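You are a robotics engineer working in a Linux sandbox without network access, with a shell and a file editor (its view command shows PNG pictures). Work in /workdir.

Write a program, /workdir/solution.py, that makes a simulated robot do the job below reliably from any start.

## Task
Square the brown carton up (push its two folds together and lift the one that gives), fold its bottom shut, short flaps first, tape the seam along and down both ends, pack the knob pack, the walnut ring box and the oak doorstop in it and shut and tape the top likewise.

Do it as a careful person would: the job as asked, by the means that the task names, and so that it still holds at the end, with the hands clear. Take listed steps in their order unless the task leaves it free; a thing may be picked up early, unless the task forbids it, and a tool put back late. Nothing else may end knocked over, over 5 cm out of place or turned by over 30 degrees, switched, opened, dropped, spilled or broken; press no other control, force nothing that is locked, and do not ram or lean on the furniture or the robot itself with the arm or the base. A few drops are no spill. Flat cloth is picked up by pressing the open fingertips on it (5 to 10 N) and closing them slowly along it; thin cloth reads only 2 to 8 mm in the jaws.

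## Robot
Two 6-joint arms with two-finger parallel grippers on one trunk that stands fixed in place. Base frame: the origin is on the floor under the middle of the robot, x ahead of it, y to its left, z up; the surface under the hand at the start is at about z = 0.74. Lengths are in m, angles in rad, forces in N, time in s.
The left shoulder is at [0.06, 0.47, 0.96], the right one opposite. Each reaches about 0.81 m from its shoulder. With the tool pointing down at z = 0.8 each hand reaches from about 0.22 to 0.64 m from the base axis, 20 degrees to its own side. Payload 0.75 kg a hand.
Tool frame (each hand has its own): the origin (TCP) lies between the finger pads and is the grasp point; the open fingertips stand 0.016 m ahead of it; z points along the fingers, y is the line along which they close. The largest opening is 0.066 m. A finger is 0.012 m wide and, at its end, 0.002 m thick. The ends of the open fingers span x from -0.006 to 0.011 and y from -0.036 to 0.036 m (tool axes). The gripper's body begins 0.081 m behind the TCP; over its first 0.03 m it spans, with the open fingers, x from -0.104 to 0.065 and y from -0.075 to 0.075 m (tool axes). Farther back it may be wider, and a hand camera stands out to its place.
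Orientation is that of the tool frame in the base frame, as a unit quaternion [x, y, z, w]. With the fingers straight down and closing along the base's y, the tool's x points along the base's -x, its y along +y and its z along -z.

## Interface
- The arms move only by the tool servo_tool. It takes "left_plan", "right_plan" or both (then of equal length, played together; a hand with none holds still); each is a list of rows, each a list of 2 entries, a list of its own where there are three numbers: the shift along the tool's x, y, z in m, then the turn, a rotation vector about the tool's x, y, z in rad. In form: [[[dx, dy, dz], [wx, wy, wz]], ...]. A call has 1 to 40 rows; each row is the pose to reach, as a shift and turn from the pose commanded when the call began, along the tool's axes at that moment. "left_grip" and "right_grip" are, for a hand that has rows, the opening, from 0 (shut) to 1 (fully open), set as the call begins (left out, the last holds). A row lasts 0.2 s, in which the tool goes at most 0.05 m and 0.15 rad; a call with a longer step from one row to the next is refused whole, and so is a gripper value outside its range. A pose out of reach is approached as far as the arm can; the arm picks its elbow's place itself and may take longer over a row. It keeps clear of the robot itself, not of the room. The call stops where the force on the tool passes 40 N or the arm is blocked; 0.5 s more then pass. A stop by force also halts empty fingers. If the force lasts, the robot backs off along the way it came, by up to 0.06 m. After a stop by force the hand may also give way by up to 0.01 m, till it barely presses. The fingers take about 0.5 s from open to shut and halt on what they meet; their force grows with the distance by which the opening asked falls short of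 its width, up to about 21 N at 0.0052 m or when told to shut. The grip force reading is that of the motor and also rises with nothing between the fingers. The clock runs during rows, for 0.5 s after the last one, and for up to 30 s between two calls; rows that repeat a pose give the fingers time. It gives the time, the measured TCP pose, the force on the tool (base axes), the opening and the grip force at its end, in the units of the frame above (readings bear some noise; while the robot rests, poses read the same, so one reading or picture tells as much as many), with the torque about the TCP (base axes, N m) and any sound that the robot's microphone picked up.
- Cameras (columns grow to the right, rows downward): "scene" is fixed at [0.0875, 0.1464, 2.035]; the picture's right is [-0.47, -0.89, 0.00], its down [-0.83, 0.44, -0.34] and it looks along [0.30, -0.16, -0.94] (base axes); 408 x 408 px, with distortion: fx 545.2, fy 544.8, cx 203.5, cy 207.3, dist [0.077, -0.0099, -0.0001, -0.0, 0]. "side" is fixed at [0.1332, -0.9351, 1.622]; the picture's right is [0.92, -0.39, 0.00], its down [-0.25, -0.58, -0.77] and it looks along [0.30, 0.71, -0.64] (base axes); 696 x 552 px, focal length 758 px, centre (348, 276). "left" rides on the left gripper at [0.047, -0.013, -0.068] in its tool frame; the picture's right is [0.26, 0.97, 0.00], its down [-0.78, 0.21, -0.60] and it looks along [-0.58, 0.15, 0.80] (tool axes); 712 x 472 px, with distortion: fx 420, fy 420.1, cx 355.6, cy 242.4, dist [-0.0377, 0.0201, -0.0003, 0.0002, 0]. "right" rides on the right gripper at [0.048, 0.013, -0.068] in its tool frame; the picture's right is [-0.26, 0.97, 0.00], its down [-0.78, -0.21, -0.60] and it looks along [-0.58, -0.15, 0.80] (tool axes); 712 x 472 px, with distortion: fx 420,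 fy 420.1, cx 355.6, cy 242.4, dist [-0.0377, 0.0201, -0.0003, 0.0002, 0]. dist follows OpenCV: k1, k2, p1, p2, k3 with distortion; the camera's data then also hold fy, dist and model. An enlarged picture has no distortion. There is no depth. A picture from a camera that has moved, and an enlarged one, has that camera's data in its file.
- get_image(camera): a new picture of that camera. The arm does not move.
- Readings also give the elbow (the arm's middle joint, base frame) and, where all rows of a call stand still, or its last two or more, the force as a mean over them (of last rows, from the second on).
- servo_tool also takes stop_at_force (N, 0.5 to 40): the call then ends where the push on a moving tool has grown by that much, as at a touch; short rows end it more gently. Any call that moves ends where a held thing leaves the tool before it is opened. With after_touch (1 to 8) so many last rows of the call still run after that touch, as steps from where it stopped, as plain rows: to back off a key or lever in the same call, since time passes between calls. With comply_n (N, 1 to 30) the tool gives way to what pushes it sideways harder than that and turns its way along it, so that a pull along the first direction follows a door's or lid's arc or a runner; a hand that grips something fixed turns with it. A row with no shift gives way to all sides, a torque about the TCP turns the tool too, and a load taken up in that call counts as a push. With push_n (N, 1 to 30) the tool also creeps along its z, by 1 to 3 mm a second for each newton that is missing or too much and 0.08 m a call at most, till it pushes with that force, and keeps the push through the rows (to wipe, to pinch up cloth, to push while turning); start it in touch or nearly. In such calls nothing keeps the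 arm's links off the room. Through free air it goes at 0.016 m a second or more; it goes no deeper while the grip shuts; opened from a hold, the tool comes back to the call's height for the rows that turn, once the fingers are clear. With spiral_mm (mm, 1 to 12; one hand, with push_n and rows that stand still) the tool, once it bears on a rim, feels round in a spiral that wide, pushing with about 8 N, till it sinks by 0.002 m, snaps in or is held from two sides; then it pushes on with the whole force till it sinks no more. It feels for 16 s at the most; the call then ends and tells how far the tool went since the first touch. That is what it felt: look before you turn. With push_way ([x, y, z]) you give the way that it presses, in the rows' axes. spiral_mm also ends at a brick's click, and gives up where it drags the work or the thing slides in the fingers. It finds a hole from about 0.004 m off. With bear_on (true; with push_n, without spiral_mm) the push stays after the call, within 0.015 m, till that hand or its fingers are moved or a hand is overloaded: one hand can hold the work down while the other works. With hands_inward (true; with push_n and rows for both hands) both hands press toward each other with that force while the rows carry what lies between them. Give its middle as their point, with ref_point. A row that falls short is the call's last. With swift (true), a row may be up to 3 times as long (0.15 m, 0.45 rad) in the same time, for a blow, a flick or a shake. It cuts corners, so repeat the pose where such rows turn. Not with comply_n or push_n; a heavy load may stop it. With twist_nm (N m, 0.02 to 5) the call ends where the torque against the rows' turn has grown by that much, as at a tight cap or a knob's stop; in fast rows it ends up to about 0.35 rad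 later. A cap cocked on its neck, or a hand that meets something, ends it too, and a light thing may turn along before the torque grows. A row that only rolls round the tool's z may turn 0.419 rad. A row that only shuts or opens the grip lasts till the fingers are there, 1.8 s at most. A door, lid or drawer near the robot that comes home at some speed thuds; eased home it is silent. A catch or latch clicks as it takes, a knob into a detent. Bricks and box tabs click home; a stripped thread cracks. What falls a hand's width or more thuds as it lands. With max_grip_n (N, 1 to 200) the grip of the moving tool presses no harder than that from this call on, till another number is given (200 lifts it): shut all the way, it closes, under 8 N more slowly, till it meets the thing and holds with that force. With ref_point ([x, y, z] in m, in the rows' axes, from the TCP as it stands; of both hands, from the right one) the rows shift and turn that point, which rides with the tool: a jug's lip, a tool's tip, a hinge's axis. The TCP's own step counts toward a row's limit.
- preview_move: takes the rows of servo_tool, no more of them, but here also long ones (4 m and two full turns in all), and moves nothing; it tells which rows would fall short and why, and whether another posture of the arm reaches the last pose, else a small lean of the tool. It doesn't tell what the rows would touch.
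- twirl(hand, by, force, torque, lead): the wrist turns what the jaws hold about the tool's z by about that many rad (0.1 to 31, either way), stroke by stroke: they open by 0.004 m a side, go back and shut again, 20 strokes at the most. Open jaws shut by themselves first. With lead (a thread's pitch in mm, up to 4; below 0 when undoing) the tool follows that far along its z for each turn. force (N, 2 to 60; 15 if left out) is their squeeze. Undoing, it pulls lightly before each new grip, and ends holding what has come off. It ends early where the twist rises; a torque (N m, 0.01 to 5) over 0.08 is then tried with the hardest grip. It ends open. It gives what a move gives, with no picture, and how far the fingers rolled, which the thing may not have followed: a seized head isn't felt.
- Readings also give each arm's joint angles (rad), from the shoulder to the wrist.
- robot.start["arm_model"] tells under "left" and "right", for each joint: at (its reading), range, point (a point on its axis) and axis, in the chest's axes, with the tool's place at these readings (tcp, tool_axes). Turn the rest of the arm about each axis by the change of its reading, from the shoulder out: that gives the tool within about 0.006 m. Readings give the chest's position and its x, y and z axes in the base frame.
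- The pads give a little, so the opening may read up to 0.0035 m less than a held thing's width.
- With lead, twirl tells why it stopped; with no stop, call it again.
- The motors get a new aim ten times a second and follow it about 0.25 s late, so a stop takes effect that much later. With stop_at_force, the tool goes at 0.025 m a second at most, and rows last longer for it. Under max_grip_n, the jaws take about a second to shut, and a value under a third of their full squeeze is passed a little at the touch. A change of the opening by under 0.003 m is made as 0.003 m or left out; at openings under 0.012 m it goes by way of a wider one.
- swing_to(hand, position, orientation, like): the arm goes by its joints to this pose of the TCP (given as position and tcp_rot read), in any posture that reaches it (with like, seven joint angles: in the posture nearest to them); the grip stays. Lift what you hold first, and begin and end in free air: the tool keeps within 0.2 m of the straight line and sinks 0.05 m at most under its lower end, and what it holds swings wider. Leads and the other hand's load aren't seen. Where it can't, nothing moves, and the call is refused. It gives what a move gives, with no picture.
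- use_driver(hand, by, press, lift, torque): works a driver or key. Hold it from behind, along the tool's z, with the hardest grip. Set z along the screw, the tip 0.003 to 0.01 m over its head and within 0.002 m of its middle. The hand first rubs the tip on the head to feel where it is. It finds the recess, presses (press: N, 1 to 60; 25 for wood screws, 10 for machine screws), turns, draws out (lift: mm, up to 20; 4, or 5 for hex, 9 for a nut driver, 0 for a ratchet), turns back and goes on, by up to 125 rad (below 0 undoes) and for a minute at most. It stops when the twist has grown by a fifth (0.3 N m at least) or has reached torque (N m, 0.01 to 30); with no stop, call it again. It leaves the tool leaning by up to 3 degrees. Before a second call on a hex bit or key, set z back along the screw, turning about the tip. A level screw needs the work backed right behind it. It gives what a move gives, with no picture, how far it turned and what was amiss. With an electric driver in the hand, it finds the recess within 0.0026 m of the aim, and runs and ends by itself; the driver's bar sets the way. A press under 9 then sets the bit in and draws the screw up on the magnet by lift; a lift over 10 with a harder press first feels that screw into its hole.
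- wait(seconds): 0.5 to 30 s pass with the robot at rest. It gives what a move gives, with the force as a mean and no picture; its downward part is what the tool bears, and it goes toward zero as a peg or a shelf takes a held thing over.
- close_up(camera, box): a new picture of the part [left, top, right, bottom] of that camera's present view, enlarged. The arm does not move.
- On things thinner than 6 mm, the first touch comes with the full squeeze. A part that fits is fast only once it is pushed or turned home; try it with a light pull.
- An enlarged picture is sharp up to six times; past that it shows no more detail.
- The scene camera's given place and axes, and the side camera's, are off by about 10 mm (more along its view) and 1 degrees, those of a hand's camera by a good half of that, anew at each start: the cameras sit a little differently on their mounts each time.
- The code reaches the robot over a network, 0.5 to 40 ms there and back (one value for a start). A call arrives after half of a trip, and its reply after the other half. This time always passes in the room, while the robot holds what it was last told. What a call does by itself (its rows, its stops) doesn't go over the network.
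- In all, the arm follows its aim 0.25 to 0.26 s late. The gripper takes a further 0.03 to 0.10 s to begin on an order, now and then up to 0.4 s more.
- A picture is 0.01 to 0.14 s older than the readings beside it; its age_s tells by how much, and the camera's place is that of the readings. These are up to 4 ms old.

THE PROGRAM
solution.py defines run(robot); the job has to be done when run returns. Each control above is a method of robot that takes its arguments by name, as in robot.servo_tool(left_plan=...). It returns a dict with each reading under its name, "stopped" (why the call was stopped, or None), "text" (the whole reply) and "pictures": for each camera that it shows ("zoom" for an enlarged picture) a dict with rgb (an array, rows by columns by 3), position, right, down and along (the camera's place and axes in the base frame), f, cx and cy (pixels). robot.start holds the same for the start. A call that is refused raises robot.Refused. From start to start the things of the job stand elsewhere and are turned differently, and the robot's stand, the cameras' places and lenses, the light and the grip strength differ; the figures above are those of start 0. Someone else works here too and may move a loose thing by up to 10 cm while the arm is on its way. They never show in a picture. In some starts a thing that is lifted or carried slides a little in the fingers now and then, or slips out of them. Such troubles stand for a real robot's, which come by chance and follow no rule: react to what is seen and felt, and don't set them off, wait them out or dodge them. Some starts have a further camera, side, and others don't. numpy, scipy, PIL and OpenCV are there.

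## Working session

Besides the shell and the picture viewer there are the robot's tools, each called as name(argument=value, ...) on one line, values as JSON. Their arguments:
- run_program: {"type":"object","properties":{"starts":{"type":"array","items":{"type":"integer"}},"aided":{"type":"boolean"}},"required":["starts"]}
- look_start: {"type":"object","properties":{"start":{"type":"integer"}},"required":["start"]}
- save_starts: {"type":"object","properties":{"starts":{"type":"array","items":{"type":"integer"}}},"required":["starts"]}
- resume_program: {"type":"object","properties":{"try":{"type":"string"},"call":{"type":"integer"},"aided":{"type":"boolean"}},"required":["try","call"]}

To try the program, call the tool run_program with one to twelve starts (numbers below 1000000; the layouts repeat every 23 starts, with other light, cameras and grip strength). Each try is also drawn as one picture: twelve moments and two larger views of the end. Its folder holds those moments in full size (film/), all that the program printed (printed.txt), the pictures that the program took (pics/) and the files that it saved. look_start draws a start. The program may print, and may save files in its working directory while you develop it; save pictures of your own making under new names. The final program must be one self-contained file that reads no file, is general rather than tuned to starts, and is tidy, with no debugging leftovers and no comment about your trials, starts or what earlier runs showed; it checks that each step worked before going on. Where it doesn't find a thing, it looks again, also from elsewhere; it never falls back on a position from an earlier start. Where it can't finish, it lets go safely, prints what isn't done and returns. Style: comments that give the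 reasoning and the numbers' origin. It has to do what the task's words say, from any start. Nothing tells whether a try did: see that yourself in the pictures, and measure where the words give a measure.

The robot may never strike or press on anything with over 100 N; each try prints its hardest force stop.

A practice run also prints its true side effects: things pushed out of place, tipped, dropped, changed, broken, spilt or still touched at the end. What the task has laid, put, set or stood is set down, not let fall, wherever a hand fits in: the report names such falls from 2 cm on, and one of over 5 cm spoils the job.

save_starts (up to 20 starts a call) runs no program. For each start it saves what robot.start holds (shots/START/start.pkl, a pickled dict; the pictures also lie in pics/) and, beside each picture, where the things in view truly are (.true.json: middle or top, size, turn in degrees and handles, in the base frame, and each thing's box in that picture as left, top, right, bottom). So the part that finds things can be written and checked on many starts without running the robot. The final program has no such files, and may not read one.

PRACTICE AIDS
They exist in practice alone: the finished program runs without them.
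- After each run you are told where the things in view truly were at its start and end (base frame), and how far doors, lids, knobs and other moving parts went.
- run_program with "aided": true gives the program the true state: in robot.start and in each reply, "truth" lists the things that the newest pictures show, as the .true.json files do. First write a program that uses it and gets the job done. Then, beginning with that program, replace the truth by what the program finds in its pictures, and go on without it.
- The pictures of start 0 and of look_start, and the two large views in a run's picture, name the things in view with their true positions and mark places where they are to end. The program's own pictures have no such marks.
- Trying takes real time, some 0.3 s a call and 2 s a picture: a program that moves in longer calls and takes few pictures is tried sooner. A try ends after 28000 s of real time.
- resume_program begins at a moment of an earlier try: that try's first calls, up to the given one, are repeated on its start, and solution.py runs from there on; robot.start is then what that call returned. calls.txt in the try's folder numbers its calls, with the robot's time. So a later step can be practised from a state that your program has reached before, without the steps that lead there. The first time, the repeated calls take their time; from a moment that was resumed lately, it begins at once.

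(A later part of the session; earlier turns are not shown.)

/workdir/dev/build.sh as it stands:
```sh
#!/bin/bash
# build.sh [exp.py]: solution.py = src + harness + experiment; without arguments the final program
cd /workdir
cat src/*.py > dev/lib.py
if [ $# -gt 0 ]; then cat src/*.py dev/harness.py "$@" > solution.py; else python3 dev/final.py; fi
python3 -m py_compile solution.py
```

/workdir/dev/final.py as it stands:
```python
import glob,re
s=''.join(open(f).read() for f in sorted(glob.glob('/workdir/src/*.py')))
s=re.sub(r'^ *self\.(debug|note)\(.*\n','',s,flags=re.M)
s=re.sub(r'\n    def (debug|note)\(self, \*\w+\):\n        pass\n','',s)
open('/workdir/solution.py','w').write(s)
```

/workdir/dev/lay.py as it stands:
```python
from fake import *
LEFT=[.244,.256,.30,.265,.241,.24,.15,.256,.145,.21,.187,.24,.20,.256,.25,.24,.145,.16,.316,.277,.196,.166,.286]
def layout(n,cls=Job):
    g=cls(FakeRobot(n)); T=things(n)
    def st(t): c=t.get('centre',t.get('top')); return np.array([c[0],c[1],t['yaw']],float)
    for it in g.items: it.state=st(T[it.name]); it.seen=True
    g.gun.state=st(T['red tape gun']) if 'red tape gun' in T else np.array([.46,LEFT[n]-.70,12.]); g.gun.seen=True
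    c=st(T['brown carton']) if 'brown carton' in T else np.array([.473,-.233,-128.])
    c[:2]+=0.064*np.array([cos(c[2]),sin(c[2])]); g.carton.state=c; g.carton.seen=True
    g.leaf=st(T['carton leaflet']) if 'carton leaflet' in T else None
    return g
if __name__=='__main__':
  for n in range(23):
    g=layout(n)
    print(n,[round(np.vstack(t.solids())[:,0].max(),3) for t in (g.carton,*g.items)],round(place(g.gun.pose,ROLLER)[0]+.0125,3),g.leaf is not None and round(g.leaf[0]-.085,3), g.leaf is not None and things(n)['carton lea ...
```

run_program(starts=[14,20,0,11], aided=true)

```text
start 14: the program ran to its end; ended at 498 s after 263 calls; force stops 0; side effects: none; picture: runs/112_start14/film.png
truly, at the start (base frame, m): brown carton middle [0.424, -0.128, 0.742], turned -81.0 degrees; knob pack middle [0.612, 0.048, 0.756], turned -90.0 degrees; brown carton inside top [0.382, -0.135, 0.808], turned -81.0 degrees; walnut ring box middle [0.373, 0.04, 0.759], turned -61.0 degrees; oak doorstop middle [0.467, 0.191, 0.757], turned 178.0 degrees; brown carton back wall middle [0.444, -0.257, 0.75], turned to 178.0 degrees (shut 90.0, open 0.0); brown carton back bottom flap middle [0.363, -0.269, 0.75], turned to 0.0 degrees (shut 90.0, open 0.0); brown carton back top flap middle [0.524, -0.244, 0.75], turned to 0.0 degrees (shut 90.0, open 0.0); brown carton front bottom flap middle [0.343, -0.141, 0.742], turned to 0.0 degrees (shut 90.0, open 0.0); brown carton left wall middle [0.419, -0.099, 0.748], turned to 2.0 degrees (shut 90.0, open 0.0); brown carton left bottom flap middle [0.343, -0.11, 0.748], turned to 0.0 degrees (shut 90.0, open 0.0); brown carton front top flap middle [0.504, -0.116, 0.742], turned to 0.0 degrees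 (shut 90.0, open 0.0); brown carton left top flap middle [0.496, -0.087, 0.748], turned to 0.0 degrees (shut 90.0, open 0.0); red tape gun middle [0.498, -0.439, 0.769], turned 15.0 degrees; carton leaflet middle [0.819, -0.155, 0.873], turned -90.0 degrees
truly, at the end (base frame, m): knob pack middle [0.532, 0.03, 0.756], turned -33.0 degrees; brown carton inside top [0.382, -0.135, 0.808], turned -81.0 degrees; walnut ring box middle [0.618, 0.206, 0.759], turned 31.0 degrees; oak doorstop middle [0.518, 0.166, 0.757], turned -6.0 degrees; red tape gun middle [0.498, -0.439, 0.769], turned 15.0 degrees
truly, parts that move: brown carton back wall turns from 90 (shut) to 0 (open) degrees: 178 at the start, 178 to 178 on the way, 178 at the end; brown carton back bottom flap turns from 90 (shut) to 0 (open) degrees: 0 at the start, 0 to 0 on the way, 0 at the end; brown carton back top flap turns from 90 (shut) to 0 (open) degrees: 0 at the start, 0 to 0 on the way, 0 at the end; brown carton front bottom flap turns from 90 (shut) to 0 (open) degrees: 0 at the start, 0 to 0 on the way, 0 at the end; brown carton left wall turns from 90 (shut) to 0 (open) degrees: 2 at the start, 2 to 2 on the way, 2 at the end; brown carton left bottom flap turns from 90 (shut) to 0 (open) degrees: 0 at the start, 0 to 0 on the way, 0 at the end; brown carton front top flap turns from 90 (shut) to 0 (open) degrees: 0 at the start, 0 to 0 on the way, 0 at the end; brown carton left top flap turns from 90 (shut) to 0 (open) degrees: 0 at the start, 0 to 0 on the way, 0 at the end

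start 20: the program ran to its end; ended at 473 s after 249 calls; force stops 0; side effects: none; picture: runs/112_start20/film.png
truly, at the start (base frame, m): brown carton middle [0.44, -0.14, 0.742], turned -90.0 degrees; knob pack middle [0.612, -0.049, 0.756], turned 121.0 degrees; brown carton inside top [0.398, -0.14, 0.808], turned -90.0 degrees; walnut ring box middle [0.323, 0.123, 0.759], turned 63.0 degrees; oak doorstop middle [0.546, 0.146, 0.757], turned 141.0 degrees; brown carton left bottom flap middle [0.363, -0.11, 0.748], turned to 0.0 degrees (shut 90.0, open 0.0); brown carton front bottom flap middle [0.359, -0.14, 0.742], turned to 0.0 degrees (shut 90.0, open 0.0); brown carton back bottom flap middle [0.359, -0.27, 0.75], turned to 0.0 degrees (shut 90.0, open 0.0); brown carton right bottom flap middle [0.362, -0.3, 0.744], turned to -0.0 degrees (shut 90.0, open 0.0); brown carton left wall middle [0.44, -0.11, 0.748], turned to 2.0 degrees (shut 90.0, open 0.0); brown carton back wall middle [0.44, -0.27, 0.75], turned to 178.0 degrees (shut 90.0, open 0.0); brown carton right wall middle [0.44, -0.3, 0.744], turned to 2.0 degrees (shut 90.0, open 0.0); brown carton left top flap middle [0.517, -0.11, 0.748], turned to 0.0 degrees (shut 90.0, open 0.0); brown carton front top flap middle [0.521, -0.14, 0.742], turned to 0.0 degrees (shut 90.0, open 0.0); brown carton back top flap middle [0.521, -0.27, 0.75], turned to 0.0 degrees (shut 90.0, open 0.0); brown carton right top flap middle [0.517, -0.3, 0.744], turned to -0.0 degrees (shut 90.0, open 0.0)
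truly, at the end (base frame, m): brown carton middle [0.44, -0.14, 0.742], turned -90.0 degrees; knob pack middle [0.401, 0.012, 0.756], turned 30.0 degrees; brown carton inside top [0.398, -0.14, 0.808], turned -90.0 degrees; walnut ring box middle [0.318, 0.11, 0.759], turned 63.0 degrees; oak doorstop middle [0.589, -0.233, 0.757], turned -91.0 degrees; red tape gun middle [0.484, -0.511, 0.769], turned 10.0 degrees
truly, parts that move: brown carton left bottom flap turns from 90 (shut) to 0 (open) degrees: 0 at the start, 0 to 0 on the way, 0 at the end; brown carton front bottom flap turns from 90 (shut) to 0 (open) degrees: 0 at the start, 0 to 0 on the way, 0 at the end; brown carton back bottom flap turns from 90 (shut) to 0 (open) degrees: 0 at the start, 0 to 0 on the way, 0 at the end; brown carton right bottom flap turns from 90 (shut) to 0 (open) degrees: -0 at the start, -0 to -0 on the way, -0 at the end; brown carton left wall turns from 90 (shut) to 0 (open) degrees: 2 at the start, 2 to 2 on the way, 2 at the end; brown carton back wall turns from 90 (shut) to 0 (open) degrees: 178 at the start, 178 to 178 on the way, 178 at the end; brown carton right wall turns from 90 (shut) to 0 (open) degrees: 2 at the start, 2 to 2 on the way, 2 at the end; brown carton left top flap turns from 90 (shut) to 0 (open) degrees: 0 at the start, 0 to 0 on the way, 0 at the end

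start 0: the program ran to its end; ended at 444 s after 233 calls; force stops 0; side effects: none; picture: runs/112_start0/film.png
truly, at the start (base frame, m): brown carton middle [0.391, -0.112, 0.742], turned -2.0 degrees; knob pack middle [0.325, 0.195, 0.756], turned -173.0 degrees; brown carton inside top [0.39, -0.154, 0.808], turned -2.0 degrees; walnut ring box middle [0.596, 0.178, 0.759], turned -127.0 degrees; oak doorstop middle [0.393, 0.102, 0.757], turned 30.0 degrees; brown carton left bottom flap middle [0.359, -0.188, 0.748], turned to 0.0 degrees (shut 90.0, open 0.0); brown carton front bottom flap middle [0.388, -0.193, 0.742], turned to 0.0 degrees (shut 90.0, open 0.0); brown carton left wall middle [0.361, -0.111, 0.748], turned to 2.0 degrees (shut 90.0, open 0.0); brown carton back bottom flap middle [0.518, -0.197, 0.75], turned to 0.0 degrees (shut 90.0, open 0.0); brown carton left top flap middle [0.364, -0.033, 0.748], turned to 0.0 degrees (shut 90.0, open 0.0); brown carton back wall middle [0.521, -0.116, 0.75], turned to 178.0 degrees (shut 90.0, open 0.0); brown carton front top flap middle [0.394, -0.03, 0.742], turned to 0.0 degrees (shut 90.0, open 0.0); brown carton right bottom flap middle [0.549, -0.194, 0.744], turned to -0.0 degrees (shut 90.0, open 0.0); brown carton back top flap middle [0.524, -0.035, 0.75], turned to 0.0 degrees (shut 90.0, open 0.0); red tape gun middle [0.455, -0.46, 0.769], turned 14.0 degrees; carton leaflet middle [0.754, -0.148, 0.873], turned -90.0 degrees
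truly, at the end (base frame, m): brown carton middle [0.391, -0.112, 0.742], turned -2.0 degrees; knob pack middle [0.494, 0.216, 0.756], turned 1.0 degrees; brown carton inside top [0.39, -0.154, 0.808], turned -2.0 degrees; walnut ring box middle [0.581, 0.156, 0.759], turned -61.0 degrees; oak doorstop middle [0.503, 0.114, 0.757], turned -1.0 degrees; red tape gun middle [0.455, -0.46, 0.769], turned 14.0 degrees
truly, parts that move: brown carton left bottom flap turns from 90 (shut) to 0 (open) degrees: 0 at the start, 0 to 0 on the way, 0 at the end; brown carton front bottom flap turns from 90 (shut) to 0 (open) degrees: 0 at the start, 0 to 0 on the way, 0 at the end; brown carton left wall turns from 90 (shut) to 0 (open) degrees: 2 at the start, 2 to 2 on the way, 2 at the end; brown carton back bottom flap turns from 90 (shut) to 0 (open) degrees: 0 at the start, 0 to 0 on the way, 0 at the end; brown carton left top flap turns from 90 (shut) to 0 (open) degrees: 0 at the start, 0 to 0 on the way, 0 at the end; brown carton back wall turns from 90 (shut) to 0 (open) degrees: 178 at the start, 178 to 178 on the way, 178 at the end; brown carton front top flap turns from 90 (shut) to 0 (open) degrees: 0 at the start, 0 to 0 on the way, 0 at the end; brown carton right bottom flap turns from 90 (shut) to 0 (open) degrees: -0 at the start, -0 to -0 on the way, -0 at the end

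start 11: the program ran to its end; ended at 512 s after 274 calls; force stops 0; side effects: none; picture: runs/112_start11/film.png
truly, at the start (base frame, m): brown carton middle [0.413, -0.073, 0.742], turned -68.0 degrees; knob pack middle [0.596, 0.124, 0.756], turned -99.0 degrees; brown carton inside top [0.374, -0.089, 0.808], turned -68.0 degrees; walnut ring box middle [0.349, 0.153, 0.759], turned 140.0 degrees; oak doorstop middle [0.467, 0.135, 0.757], turned -4.0 degrees; brown carton left bottom flap middle [0.33, -0.074, 0.748], turned to 0.0 degrees (shut 90.0, open 0.0); brown carton front bottom flap middle [0.337, -0.104, 0.742], turned to 0.0 degrees (shut 90.0, open 0.0); brown carton left wall middle [0.402, -0.045, 0.748], turned to 2.0 degrees (shut 90.0, open 0.0); brown carton back bottom flap middle [0.386, -0.224, 0.75], turned to 0.0 degrees (shut 90.0, open 0.0); brown carton back wall middle [0.461, -0.194, 0.75], turned to 178.0 degrees (shut 90.0, open 0.0); brown carton right bottom flap middle [0.401, -0.251, 0.744], turned to -0.0 degrees (shut 90.0, open 0.0); brown carton left top flap middle [0.473, -0.017, 0.748], turned to 0.0 degrees (shut 90.0, open 0.0); brown carton right wall middle [0.473, -0.222, 0.744], turned to 2.0 degrees (shut 90.0, open 0.0); brown carton front top flap middle [0.488, -0.043, 0.742], turned to 0.0 degrees (shut 90.0, open 0.0); brown carton back top flap middle [0.537, -0.164, 0.75], turned to 0.0 degrees (shut 90.0, open 0.0); brown carton right top flap middle [0.544, -0.193, 0.744], turned to -0.0 degrees (shut 90.0, open 0.0)
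truly, at the end (base frame, m): brown carton middle [0.403, -0.076, 0.742], turned -63.0 degrees; knob pack middle [0.601, 0.195, 0.756], turned -51.0 degrees; brown carton inside top [0.366, -0.095, 0.808], turned -63.0 degrees; walnut ring box middle [0.607, -0.329, 0.759], turned 60.0 degrees; oak doorstop middle [0.507, 0.099, 0.757], turned -93.0 degrees
truly, parts that move: brown carton left bottom flap turns from 90 (shut) to 0 (open) degrees: 0 at the start, 0 to 0 on the way, 0 at the end; brown carton front bottom flap turns from 90 (shut) to 0 (open) degrees: 0 at the start, 0 to 0 on the way, 0 at the end; brown carton left wall turns from 90 (shut) to 0 (open) degrees: 2 at the start, 2 to 2 on the way, 2 at the end; brown carton back bottom flap turns from 90 (shut) to 0 (open) degrees: 0 at the start, 0 to 0 on the way, 0 at the end; brown carton back wall turns from 90 (shut) to 0 (open) degrees: 178 at the start, 178 to 178 on the way, 178 at the end; brown carton right bottom flap turns from 90 (shut) to 0 (open) degrees: -0 at the start, -0 to -0 on the way, -0 at the end; brown carton left top flap turns from 90 (shut) to 0 (open) degrees: 0 at the start, 0 to 0 on the way, 0 at the end; brown carton right wall turns from 90 (shut) to 0 (open) degrees: 2 at the start, 2 to 2 on the way, 2 at the end
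```

```bash
cd /workdir; for s in 14 20 0 11; do echo == $s; grep -E "OUT|IN |plan|FAIL|late|no spot|STOP|SOUND|foot|Error" runs/112_start$s/log.txt | cut -c1-170; done
```

```text
== 14
182 OUT oak doorstop d 0.585 true [0.528 0.123 0.757] 1.0 0
  plan left [0.532 0.126 0.939] [-0.029  0.052] lean 40
193 IN oak doorstop want [0.503 0.177 1.13 ] true [0.521 0.164 0.757] -7.0 0
216 OUT oak doorstop d 0.585 true [0.53  0.119 0.757] -1.0 0
  plan left [ 0.534  0.122 -0.407] [-0.029  0.052] lean 40
227 IN oak doorstop want [ 0.505  0.173 -0.228] true [0.523 0.164 0.757] -7.0 0
250 OUT oak doorstop d 0.585 true [0.526 0.124 0.757] 1.0 0
  plan left [0.529 0.126 1.091] [-0.029  0.052] lean 40
261 IN oak doorstop want [0.5   0.178 1.289] true [0.518 0.166 0.757] -6.0 0
== 20
114 late : 440 -140 742 -90 0 W 2.0  | l 1 -2 5 w66 | r 0 -1 3 w0
145 STOP stopped in row 6 (right hand): the held thing left the tool; the commanded pose is now the measured one
    right 4 6 plan [ 1.1728  0.8322  1.0006 -0.0433  0.854   0.0933] read [ 1.173  0.843  1.04  -0.044  0.857  0.094]
145 FAIL set_aside>pick : stopped in row 6 (right hand): the held thing left the tool; the commanded pose is now the measured 
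170 OUT oak doorstop d 0.608 true [0.575 0.133 0.757] -122.0 0
  plan left [   0.569    0.134 -121.699] [-0.08  -0.001] lean 40
181 IN oak doorstop want [   0.49     0.134 -122.   ] true [0.506 0.134 0.757] -122.0 0
202 OUT oak doorstop d 0.626 true [0.584 0.119 0.757] -123.0 0
  plan left [   0.579    0.12  -122.583] [-0.059 -0.001] lean 40
213 IN oak doorstop want [   0.519    0.119 -122.583] true [0.535 0.121 0.757] -122.0 0
233 OUT oak doorstop d 0.624 true [ 0.639 -0.221  0.757] -89.0 0
  plan right [  0.634  -0.22  -88.262] [-0.059  0.001] lean 40
247 IN oak doorstop want [  0.575  -0.22  -87.829] true [ 0.589 -0.233  0.757] -91.0 0
== 0
172 OUT oak doorstop d 0.602 true [0.516 0.066 0.757] 0.0 0
  plan left [0.516 0.07  0.159] [-0.029  0.052] lean 40
183 IN oak doorstop want [0.486 0.122 0.159] true [0.51  0.11  0.757] -7.0 0
206 OUT oak doorstop d 0.602 true [0.515 0.068 0.757] 0.0 0
  plan left [0.514 0.071 0.306] [-0.029  0.052] lean 40
217 IN oak doorstop want [0.485 0.123 0.306] true [0.503 0.114 0.757] -1.0 0
223 FAIL put_far>pick>close_in>approach>postures_for : the work is out of reach
228 FAIL pull_in>rake_plan : there is no way to get at the oak doorstop
== 11
173 OUT oak doorstop d 0.667 true [0.566 0.061 0.757] -94.0 0
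  plan left [  0.572   0.054 -94.434] [-0.045  0.038] lean 40
187 IN oak doorstop want [  0.526   0.092 -94.434] true [0.497 0.097 0.757] -93.0 0
212 OUT oak doorstop d 0.674 true [0.573 0.043 0.757] -119.0 0
  plan left [   0.578    0.036 -119.921] [-0.029  0.051] lean 46
227 IN oak doorstop want [   0.549    0.087 -119.921] true [0.522 0.09  0.757] -125.0 0
254 OUT oak doorstop d 0.667 true [0.569 0.061 0.757] -94.0 0
  plan left [  0.574   0.053 -94.067] [-0.045  0.038] lean 46
272 IN oak doorstop want [  0.529   0.091 -94.067] true [0.507 0.099 0.757] -93.0 0
```

```bash
cd /workdir; grep -B4 -A5 "late" runs/112_start20/log.txt | cut -c1-150; echo; cat runs/11[12]_*/log.txt | grep " see " | awk '{for(i=1;i<=NF;i++) if($i ~ /^[01]\.[0-9][0-9]$/) {print $1,$3,$i,$(i+1); break}}' | awk '$3<0.75' | head -40 | tr '\n' ';'; cd dev; (time OMP_NUM_THREADS=1 python3 dry.py [0] 99) 2>&1 | cut -c1-150
```

```text
== survey 105
106 see knob p [606 -48] [-59] 1.00 1.00 | ([0.612, -0.049], 121.0)
108 see knob p [605 -49] [-59] 0.73 1.00 | ([0.612, -0.049], 121.0)
114 see knob p [606 -49] [-59] 0.57 0.55 | ([0.612, -0.049], 121.0)
114 late : 440 -140 742 -90 0 W 2.0  | l 1 -2 5 w66 | r 0 -1 3 w0
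117 see knob p [606 -48] [-59] 1.00 1.00 | ([0.612, -0.049], 121.0)
119 see knob p [605 -49] [-59] 0.76 1.00 | ([0.612, -0.049], 121.0)
125 hold seat [-3 -1  1 -2 -4  4] 0.75 ['0.050', '0.000']
127 hold seat [-4 -1  2 -2 -4  4] 0.99 ['0.050', '0.000']
133 see walnut [318 123] [-27] 1.00 1.00 | ([0.323, 0.123], 63.0)

83 oak 0.00 1.00;202 oak 0.24 1.00;173 oak 0.60 1.00;166 oak 0.01 1.00;168 oak 0.49 0.71;191 oak 0.38 1.00;236 walnut 0.58 0.16;240 walnut 0.45 0.14;202 walnut 0.57 0.09;57 tape 0.28 0.77;59 tape 0.15 1.00;61 tape 0.28 0.78;154 oak 0.06 1.00;170 oak 0.00 1.00;172 oak 0.50 0.83;174 oak 0.48 0.85;176 oak 0.51 0.85;178 oak 0.37 0.90;181 oak 0.51 1.00;184 oak 0.39 1.00;187 oak 0.53 0.69;190 oak 0.56 0.36;210 walnut 0.29 1.00;179 oak 0.00 0.00;185 oak 0.58 1.00;213 oak 0.00 0.00;189 oak 0.64 0.90;229 oak 0.63 0.99;264 oak 0.00 0.00;195 oak 0.60 1.00;229 oak 0.62 1.00;108 knob 0.73 1.00;114 knob 0.57 0.55;0 0 8s ko||||k|o|w||
1 0 13s ow||||o|kk|w||
2 0 11s wko||||k|o|w||
3 0 9s kow||||k|o|w||
4 0 7s wk||||k|o|w||
5 0 15s oww||||o|kk|w||
6 0 13s wko||||k|o|w||
8 0 8s ok||||k|o|w||
7 0 12s kwo||||o|k|w||
9 0 13s wk||||k|oo|w||
10 0 11s wook||||k|o|w||
11 0 13s wo||||o|kk|w||
12 0 16s ok||||o|kk|w||
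13 0 14s owk||||k|o|w||
14 0 13s wo||||o|kk|w||
16 0 9s kwo||||k|o|w||
15 0 18s wo||||o|kk|ww||
17 0 9s owkk||||k|o|w||
19 0 7s ko||||o|k|w||
18 0 11s wko||||o|k|w||
21 0 9s kwo||||k|o|w||
20 0 14s wkk||||k|oo|w||
22 0 8s ok||||k|o|w||

real	2m14.342s
user	4m18.522s
sys	0m0.409s
```

```bash
cd /workdir; dev/build.sh; grep -n -i -E "debug|truth|open\(|note\(" solution.py; awk 'length>130' solution.py | wc -l; wc -l solution.py; rm -rf dev/src_113; cp -r src dev/src_113; cp solution.py dev/solution_113.py
```

```text
0
2287 solution.py
```

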